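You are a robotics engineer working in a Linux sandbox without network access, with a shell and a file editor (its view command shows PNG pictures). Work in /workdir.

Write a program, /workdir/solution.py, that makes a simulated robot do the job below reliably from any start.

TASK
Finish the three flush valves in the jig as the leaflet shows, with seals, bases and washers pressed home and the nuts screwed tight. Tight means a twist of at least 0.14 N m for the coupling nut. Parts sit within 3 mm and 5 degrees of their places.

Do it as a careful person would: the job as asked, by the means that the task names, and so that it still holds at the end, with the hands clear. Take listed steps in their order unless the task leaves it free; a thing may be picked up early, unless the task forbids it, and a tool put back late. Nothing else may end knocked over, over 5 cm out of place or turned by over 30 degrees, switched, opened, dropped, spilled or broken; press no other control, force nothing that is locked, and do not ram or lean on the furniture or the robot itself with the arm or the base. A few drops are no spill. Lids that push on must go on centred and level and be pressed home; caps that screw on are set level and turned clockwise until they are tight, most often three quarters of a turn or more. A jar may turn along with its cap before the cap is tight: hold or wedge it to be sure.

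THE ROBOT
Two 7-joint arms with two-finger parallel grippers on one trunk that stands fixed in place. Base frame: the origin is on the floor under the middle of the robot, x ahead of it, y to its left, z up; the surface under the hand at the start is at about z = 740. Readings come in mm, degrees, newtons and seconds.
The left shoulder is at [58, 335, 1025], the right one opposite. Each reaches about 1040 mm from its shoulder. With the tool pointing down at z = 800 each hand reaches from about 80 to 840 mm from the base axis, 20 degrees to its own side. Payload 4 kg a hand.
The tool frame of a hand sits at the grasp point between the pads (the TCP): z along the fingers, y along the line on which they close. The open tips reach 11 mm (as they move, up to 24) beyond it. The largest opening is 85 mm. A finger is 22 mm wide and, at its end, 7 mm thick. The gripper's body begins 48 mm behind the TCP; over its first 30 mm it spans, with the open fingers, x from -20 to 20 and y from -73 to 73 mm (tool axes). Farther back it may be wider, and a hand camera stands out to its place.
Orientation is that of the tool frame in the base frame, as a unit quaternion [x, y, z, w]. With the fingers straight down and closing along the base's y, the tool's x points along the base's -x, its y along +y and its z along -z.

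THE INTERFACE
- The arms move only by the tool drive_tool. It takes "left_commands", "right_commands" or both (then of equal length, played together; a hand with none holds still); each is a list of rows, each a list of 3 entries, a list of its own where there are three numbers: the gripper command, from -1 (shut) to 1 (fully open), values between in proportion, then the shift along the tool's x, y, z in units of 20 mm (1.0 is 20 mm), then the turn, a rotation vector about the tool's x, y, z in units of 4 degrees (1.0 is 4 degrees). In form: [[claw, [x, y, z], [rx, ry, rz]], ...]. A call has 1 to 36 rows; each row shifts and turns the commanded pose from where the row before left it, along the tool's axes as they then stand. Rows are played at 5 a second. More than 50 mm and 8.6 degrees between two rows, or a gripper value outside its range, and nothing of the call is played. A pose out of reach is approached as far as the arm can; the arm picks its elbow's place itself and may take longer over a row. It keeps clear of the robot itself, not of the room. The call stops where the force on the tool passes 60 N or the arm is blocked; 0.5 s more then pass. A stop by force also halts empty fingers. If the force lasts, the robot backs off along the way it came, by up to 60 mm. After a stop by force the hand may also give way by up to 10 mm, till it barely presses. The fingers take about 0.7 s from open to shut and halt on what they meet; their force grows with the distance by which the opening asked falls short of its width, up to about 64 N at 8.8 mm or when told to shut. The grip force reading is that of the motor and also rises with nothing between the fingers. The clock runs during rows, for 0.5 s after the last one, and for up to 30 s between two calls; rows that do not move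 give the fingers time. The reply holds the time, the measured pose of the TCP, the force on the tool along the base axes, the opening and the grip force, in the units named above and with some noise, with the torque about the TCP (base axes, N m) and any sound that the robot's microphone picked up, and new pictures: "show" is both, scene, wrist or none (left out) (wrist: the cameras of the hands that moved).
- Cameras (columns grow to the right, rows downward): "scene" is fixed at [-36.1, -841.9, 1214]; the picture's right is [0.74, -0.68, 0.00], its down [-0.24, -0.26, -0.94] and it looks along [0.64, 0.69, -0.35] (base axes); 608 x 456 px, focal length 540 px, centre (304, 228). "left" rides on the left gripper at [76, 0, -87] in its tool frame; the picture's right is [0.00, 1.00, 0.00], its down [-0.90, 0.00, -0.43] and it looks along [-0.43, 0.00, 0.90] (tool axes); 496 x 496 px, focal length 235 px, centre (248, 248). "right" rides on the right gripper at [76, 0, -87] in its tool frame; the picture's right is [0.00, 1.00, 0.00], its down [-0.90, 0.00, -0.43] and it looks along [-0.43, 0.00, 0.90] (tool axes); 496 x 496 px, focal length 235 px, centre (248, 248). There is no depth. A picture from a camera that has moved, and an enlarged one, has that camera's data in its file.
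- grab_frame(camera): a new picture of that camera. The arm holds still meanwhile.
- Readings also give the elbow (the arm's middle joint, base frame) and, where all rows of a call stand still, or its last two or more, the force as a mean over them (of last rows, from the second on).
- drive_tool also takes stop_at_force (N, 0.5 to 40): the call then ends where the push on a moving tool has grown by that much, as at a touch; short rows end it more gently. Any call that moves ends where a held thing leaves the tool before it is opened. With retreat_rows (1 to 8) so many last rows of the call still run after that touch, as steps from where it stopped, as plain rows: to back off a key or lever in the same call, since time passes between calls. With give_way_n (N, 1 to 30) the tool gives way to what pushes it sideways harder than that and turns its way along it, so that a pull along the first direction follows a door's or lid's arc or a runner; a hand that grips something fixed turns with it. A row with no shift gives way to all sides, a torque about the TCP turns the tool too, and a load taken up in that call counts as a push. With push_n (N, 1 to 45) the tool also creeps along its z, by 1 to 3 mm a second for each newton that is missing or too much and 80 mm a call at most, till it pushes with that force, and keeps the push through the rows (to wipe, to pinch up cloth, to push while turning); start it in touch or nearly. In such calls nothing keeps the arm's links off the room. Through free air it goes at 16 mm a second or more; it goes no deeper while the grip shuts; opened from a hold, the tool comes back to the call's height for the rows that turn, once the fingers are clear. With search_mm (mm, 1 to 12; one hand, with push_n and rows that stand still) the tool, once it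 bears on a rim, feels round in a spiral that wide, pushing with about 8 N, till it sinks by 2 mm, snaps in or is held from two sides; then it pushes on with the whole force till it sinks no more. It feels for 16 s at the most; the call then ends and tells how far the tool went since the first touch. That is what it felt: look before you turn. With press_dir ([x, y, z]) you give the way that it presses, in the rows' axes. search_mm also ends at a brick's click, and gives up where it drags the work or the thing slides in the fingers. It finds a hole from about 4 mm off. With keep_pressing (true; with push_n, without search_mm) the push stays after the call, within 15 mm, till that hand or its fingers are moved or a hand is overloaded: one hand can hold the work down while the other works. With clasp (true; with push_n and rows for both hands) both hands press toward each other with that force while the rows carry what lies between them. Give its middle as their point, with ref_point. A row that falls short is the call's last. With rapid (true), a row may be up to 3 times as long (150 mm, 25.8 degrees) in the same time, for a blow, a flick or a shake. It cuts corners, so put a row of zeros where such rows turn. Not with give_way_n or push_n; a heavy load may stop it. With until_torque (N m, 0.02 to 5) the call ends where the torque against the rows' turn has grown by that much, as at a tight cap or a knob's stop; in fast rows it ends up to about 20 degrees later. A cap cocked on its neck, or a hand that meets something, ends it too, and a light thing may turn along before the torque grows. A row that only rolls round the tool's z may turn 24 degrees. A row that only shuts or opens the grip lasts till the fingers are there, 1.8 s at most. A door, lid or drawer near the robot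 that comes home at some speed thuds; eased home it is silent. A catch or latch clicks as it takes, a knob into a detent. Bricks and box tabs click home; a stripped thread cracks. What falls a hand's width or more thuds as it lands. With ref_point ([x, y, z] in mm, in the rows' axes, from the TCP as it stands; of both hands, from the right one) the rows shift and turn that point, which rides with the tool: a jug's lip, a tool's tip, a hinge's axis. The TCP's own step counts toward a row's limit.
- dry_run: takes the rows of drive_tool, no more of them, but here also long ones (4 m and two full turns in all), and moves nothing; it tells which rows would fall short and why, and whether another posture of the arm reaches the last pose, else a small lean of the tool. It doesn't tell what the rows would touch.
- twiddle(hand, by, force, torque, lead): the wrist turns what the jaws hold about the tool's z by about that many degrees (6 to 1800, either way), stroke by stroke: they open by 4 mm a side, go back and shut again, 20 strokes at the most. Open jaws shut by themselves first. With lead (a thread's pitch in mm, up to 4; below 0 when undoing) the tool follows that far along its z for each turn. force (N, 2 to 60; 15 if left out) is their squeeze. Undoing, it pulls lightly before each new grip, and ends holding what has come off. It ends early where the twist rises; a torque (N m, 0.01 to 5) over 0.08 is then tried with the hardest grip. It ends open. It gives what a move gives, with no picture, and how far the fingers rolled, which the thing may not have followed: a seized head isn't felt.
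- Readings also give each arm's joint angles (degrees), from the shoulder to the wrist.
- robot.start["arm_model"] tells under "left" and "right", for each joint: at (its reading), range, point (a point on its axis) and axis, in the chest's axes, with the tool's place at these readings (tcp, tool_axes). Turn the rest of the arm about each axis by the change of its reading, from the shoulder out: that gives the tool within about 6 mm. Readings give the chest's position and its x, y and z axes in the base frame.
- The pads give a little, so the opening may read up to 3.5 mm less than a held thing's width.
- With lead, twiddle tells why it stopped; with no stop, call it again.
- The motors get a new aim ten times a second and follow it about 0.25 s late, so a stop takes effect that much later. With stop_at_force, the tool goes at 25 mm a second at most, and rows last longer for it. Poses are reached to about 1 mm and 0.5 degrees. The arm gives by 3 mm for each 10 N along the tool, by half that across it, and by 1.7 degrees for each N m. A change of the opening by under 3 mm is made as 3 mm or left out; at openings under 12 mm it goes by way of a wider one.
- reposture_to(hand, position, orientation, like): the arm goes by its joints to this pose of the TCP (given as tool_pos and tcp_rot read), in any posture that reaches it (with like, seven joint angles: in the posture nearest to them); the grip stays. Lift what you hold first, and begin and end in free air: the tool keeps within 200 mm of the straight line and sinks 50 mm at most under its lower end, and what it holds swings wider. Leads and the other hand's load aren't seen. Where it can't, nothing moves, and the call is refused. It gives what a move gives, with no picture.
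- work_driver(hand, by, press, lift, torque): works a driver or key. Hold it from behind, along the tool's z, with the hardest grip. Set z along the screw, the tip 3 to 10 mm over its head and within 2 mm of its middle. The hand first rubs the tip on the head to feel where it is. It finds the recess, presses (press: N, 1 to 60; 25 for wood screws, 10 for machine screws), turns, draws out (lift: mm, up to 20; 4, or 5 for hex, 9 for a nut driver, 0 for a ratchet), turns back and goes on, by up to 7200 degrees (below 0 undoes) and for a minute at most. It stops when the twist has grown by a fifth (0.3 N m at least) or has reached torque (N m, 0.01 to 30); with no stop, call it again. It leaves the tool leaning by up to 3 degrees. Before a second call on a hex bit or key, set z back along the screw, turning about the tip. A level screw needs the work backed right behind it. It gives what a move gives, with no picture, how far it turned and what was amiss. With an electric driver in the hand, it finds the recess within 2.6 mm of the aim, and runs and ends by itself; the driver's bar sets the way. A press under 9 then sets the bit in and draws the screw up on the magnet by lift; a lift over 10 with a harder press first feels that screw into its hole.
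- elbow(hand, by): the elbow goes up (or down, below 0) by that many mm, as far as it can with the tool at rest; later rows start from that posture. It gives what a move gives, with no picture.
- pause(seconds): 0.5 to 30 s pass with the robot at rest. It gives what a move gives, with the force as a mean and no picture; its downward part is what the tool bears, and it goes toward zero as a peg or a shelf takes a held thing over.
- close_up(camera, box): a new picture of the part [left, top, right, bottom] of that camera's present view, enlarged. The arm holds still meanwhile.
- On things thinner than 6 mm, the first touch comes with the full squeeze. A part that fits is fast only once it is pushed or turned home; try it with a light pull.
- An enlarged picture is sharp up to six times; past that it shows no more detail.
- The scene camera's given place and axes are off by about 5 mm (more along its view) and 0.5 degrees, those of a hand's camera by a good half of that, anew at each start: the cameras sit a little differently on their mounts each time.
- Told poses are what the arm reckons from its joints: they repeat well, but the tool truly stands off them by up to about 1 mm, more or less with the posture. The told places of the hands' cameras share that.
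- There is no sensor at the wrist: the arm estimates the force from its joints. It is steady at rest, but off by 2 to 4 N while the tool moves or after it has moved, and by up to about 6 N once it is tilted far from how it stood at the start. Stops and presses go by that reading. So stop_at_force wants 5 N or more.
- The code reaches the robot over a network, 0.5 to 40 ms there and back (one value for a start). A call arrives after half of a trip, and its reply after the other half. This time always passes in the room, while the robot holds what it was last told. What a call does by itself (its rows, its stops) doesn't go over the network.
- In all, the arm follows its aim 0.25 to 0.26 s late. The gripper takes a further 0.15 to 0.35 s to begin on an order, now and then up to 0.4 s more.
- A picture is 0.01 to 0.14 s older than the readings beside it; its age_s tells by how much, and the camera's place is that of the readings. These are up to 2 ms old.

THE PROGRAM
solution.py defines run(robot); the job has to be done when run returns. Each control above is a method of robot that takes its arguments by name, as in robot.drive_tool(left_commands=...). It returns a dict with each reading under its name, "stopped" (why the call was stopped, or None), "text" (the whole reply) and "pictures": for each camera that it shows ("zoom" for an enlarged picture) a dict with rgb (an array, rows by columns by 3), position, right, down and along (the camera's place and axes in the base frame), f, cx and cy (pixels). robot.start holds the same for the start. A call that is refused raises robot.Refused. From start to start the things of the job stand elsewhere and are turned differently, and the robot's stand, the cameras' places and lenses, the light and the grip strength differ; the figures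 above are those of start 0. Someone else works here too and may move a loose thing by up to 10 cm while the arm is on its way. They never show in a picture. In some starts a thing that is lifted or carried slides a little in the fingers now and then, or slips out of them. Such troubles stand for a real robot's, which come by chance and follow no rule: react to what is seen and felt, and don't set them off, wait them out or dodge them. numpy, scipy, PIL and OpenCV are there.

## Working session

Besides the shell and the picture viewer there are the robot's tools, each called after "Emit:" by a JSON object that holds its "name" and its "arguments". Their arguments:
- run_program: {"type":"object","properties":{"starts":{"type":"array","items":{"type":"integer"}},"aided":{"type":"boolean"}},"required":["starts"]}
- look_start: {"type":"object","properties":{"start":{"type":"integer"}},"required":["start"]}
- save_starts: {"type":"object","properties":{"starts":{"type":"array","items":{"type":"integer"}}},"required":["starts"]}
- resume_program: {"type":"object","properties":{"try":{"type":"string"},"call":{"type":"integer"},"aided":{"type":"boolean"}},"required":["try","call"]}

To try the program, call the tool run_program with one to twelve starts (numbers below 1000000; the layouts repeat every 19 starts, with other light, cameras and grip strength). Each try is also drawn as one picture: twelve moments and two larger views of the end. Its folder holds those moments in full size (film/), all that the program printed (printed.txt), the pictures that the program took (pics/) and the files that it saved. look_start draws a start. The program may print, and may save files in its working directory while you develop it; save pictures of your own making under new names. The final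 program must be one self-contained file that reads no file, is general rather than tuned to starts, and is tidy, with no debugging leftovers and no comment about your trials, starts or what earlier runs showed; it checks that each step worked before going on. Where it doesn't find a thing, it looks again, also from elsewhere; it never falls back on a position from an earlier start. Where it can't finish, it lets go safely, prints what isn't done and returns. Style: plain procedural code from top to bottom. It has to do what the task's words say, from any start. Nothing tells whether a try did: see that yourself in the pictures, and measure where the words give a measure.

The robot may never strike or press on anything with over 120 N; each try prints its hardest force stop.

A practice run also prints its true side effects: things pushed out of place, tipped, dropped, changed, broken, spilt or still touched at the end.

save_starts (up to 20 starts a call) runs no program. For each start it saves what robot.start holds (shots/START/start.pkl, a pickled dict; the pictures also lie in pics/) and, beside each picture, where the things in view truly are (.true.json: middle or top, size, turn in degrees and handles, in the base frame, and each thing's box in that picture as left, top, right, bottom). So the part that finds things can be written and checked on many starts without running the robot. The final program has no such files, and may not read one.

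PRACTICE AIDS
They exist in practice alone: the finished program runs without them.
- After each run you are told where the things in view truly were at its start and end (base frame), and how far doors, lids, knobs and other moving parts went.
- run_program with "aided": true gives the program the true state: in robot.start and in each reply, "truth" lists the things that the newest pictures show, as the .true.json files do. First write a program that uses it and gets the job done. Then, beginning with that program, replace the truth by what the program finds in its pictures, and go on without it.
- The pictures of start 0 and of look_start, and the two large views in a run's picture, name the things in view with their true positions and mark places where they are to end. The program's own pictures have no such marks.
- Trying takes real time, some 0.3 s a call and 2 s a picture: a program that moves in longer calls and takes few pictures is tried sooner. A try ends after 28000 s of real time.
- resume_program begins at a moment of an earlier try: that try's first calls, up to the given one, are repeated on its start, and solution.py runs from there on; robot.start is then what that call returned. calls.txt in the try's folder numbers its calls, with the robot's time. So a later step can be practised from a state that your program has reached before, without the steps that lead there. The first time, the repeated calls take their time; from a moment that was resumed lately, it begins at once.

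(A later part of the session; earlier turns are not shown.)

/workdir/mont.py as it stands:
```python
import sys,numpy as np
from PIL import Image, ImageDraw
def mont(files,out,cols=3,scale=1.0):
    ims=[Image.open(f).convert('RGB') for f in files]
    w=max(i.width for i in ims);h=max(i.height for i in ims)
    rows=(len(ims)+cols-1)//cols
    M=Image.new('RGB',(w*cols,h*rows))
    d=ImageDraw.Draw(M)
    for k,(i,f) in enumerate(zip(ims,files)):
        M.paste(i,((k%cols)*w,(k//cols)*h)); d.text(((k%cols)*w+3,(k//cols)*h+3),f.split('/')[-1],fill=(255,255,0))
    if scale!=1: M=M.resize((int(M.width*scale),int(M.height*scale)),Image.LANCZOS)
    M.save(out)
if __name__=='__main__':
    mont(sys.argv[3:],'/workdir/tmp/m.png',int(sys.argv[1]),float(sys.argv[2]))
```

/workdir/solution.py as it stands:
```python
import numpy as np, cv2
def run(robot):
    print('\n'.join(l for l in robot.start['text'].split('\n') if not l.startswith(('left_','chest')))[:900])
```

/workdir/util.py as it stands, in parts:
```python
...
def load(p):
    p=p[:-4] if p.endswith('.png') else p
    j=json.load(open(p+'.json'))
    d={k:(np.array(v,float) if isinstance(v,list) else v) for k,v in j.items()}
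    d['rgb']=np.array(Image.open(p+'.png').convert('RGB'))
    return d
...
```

```bash
cd /workdir; cp tmp/final_055.py solution.py; P=runs/055_start151/pics; python3 mont.py 4 0.8 $P/374_right.png $P/377_zoom.png $P/394_right.png $P/406_right.png $P/410_right.png $P/413_zoom.png $P/219_right.png $P/229_zoom.png
```

```text
(no output)
```

View /workdir/tmp/m.png

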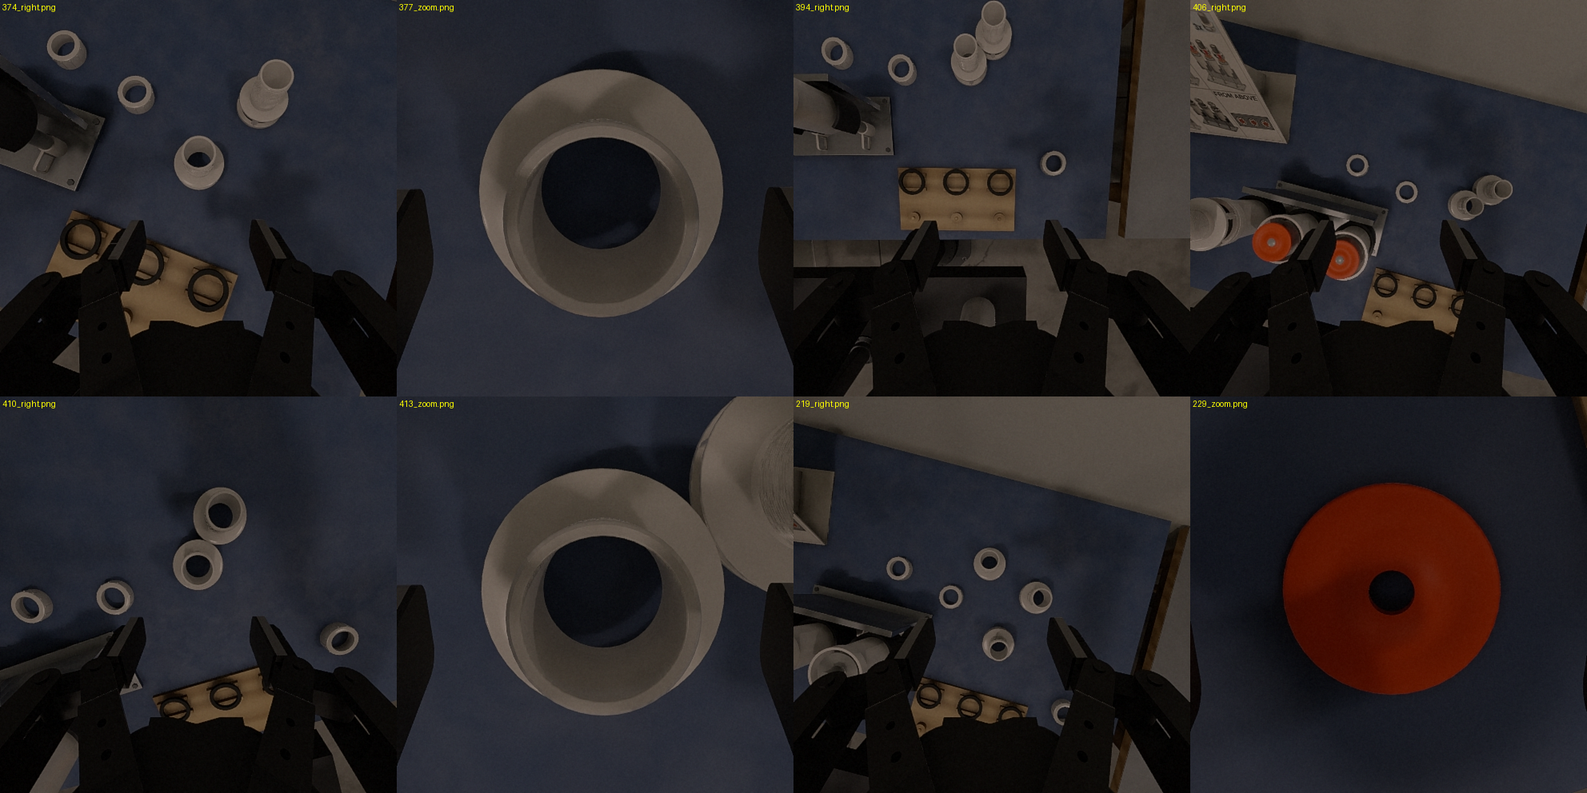

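```bash
cd /workdir; python3 - <<'EOF'
import cv2,numpy as np,glob,json
rows=[]
for s in (153,155,157,159):
    P=sorted(glob.glob(f'runs/055_start{s}/pics/*_zoom.png'),key=lambda p:int(p.split('/')[-1].split('_')[0]))
    info=[(p,np.array(json.load(open(p[:-4]+'.json'))['position'])) for p in P]
    # the last nut view and loop view of each valve: a low camera marks a loop view
    pairs=[(info[i-1][0],p,pos) for i,(p,pos) in enumerate(info) if pos[2]<1000 and info[i-1][1][2]>1100 and i>len(info)-30]
    n=lambda p:int(p.split('/')[-1].split('_')[0])
    last=[q for q,r in zip(pairs,pairs[1:]+[None]) if r is None or n(r[1])-n(q[1])>50][-3:]
    ims=[cv2.resize((255*(cv2.imread(p)/255)**0.7).astype(np.uint8),(250,250),interpolation=cv2.INTER_AREA) for a,b,_ in last for p in (a,b)]
    ims+=[ims[0]*0]*(6-len(ims));r=np.hstack(ims);cv2.putText(r,str(s),(5,18),0,0.6,(0,255,255),2);rows.append(r)
cv2.imwrite('tmp/m.png',np.vstack(rows))
EOF
cmp solution.py runs/055_start159/solution.py && echo "solution.py is the tested file"; grep -n '#' solution.py | grep -v -- '-----' | cut -c1-130; grep -n -i -E 'truth|trial|debug|\bopen\(|earlier run|pickle' solution.py
```

```text
solution.py is the tested file
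29:# Profiles of the parts as they stand in the finished valve.
40:# The middle line of the loop on the valve's stem, as (radius, height).
43:# Each part's colour, rings (radius, height) that have this colour, and rings round it that have not.
53:# The parts in the leaflet's order. Heights count from the zero of the part's profile.
54:#   laid: its height over the table, and tip: its angle to the vertical, as it is laid out
55:#   home: its height over the valve's middle when assembled; bulk: cylinders (radius, from, to) that hold it
56:#   at: the height where it is gripped; pads: the same point in the tool frame
57:#   open, shut: the openings asked for before and in the grip; size: its width in the grip
58:#   thin: whether it is laid out on the board, which leaves room under it for the finger tips
59:#   frame: the radius of a picture that shows it; sure: the least share of its outline that must be found
73:# What changes for a base or a nut that has fallen: on its side, propped up on something, or upside down.
81:# A valve in its cup: the heights over the table of its middle and of the seat that it can tip on.
85:# The jig: x points from its open front to its back wall, the origin lies under the middle cup.
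88:# Edges of one half of the open gripper as its own camera sees them, in the tool frame.
99:# The robot's own columns as (x, y, top, radius): one under each shoulder and one under its head.
1387:        # Should the stem rest beside the hole in the cup's floor, a stir lets it drop through.
1495:    # A washer held by the very tips tilts on the thread; tips that reach far past a seal catch in the valve's rim.
1589:    # A seal that misses its post stops no higher than one that meets it, so only a look tells whether it has slid.
1656:    # Fingers that turn the loop push the valve's foot away; this draws it back.
```

View /workdir/tmp/m.png

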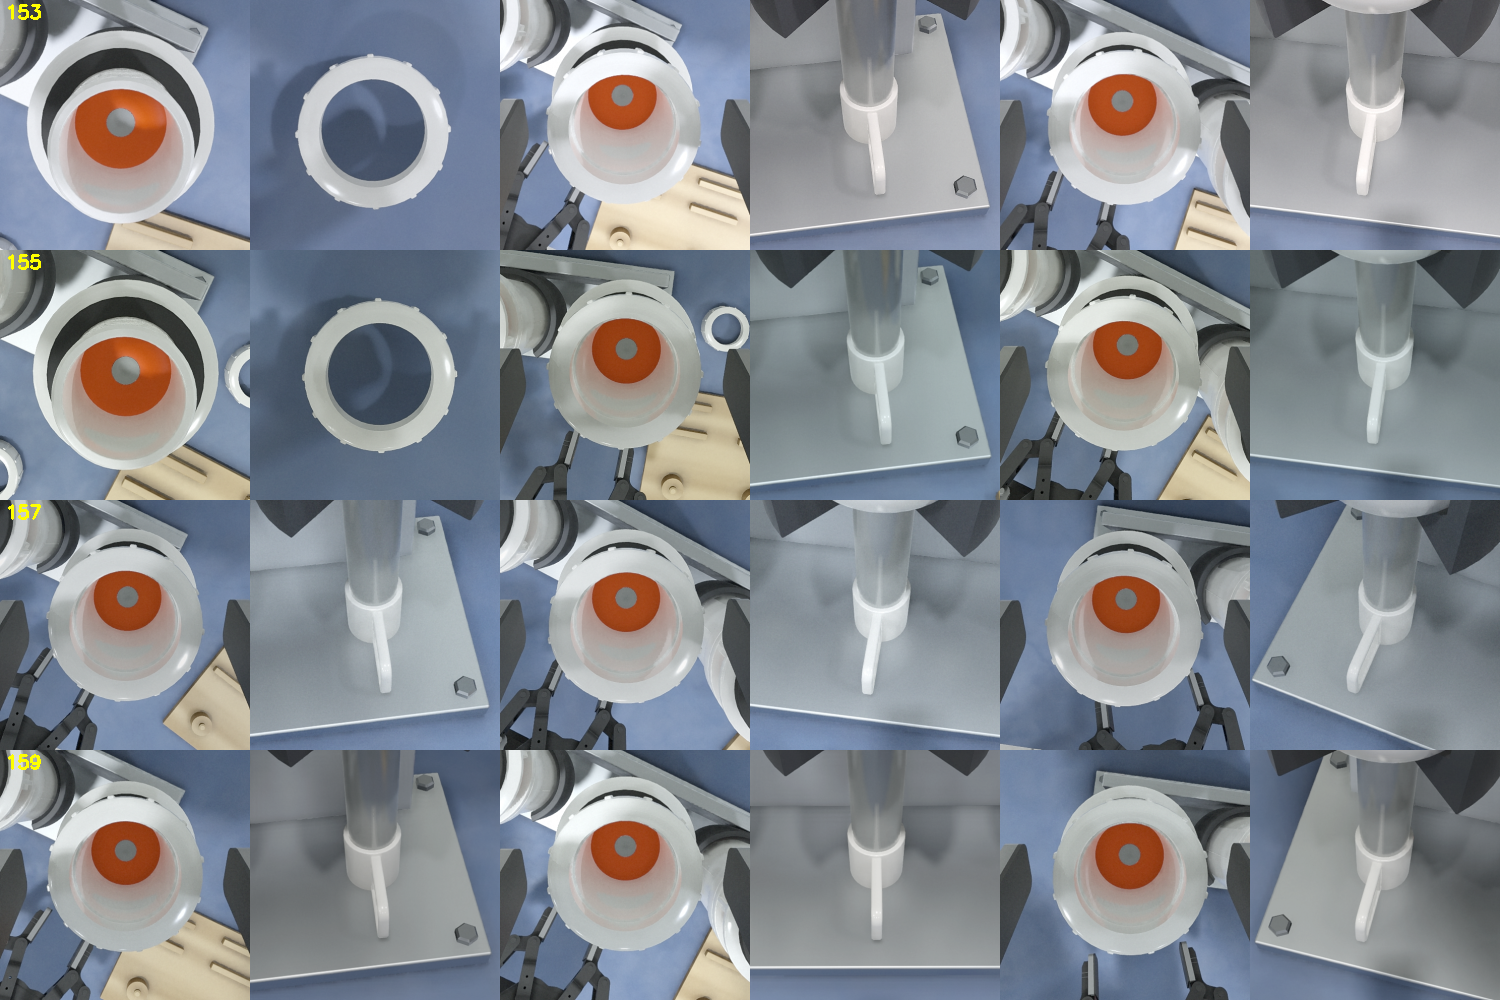

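```bash
cd /workdir && md5sum solution.py tmp/final_055.py runs/055_start*/solution.py && python3 -m py_compile solution.py && wc -l solution.py && grep -nE "open\(|np\.load|imread|pickle|truth|imwrite|\.save\(" solution.py; for d in runs/055_start*; do echo "== $d"; tail -n 12 $d/printed.txt; done
```

```text
7773687ca4f2833d6ea290c40febda01  solution.py
7773687ca4f2833d6ea290c40febda01  tmp/final_055.py
7773687ca4f2833d6ea290c40febda01  runs/055_start148/solution.py
7773687ca4f2833d6ea290c40febda01  runs/055_start149/solution.py
7773687ca4f2833d6ea290c40febda01  runs/055_start150/solution.py
7773687ca4f2833d6ea290c40febda01  runs/055_start151/solution.py
7773687ca4f2833d6ea290c40febda01  runs/055_start152/solution.py
7773687ca4f2833d6ea290c40febda01  runs/055_start153/solution.py
7773687ca4f2833d6ea290c40febda01  runs/055_start154/solution.py
7773687ca4f2833d6ea290c40febda01  runs/055_start155/solution.py
7773687ca4f2833d6ea290c40febda01  runs/055_start156/solution.py
7773687ca4f2833d6ea290c40febda01  runs/055_start157/solution.py
7773687ca4f2833d6ea290c40febda01  runs/055_start158/solution.py
7773687ca4f2833d6ea290c40febda01  runs/055_start159/solution.py
1930 solution.py
== runs/055_start148
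Trouble: the base is not where it was seen
All three valves are finished.
== runs/055_start149
All three valves are finished.
== runs/055_start150
All three valves are finished.
== runs/055_start151
Trouble: the right hand was stopped on its way
Trouble: the right hand was stopped on its way
All three valves are finished.
== runs/055_start152
All three valves are finished.
== runs/055_start153
Trouble: the base is not where it was seen
All three valves are finished.
== runs/055_start154
All three valves are finished.
== runs/055_start155
Trouble: the base is not where it was seen
All three valves are finished.
== runs/055_start156
All three valves are finished.
== runs/055_start157
All three valves are finished.
== runs/055_start158
All three valves are finished.
== runs/055_start159
All three valves are finished.
```

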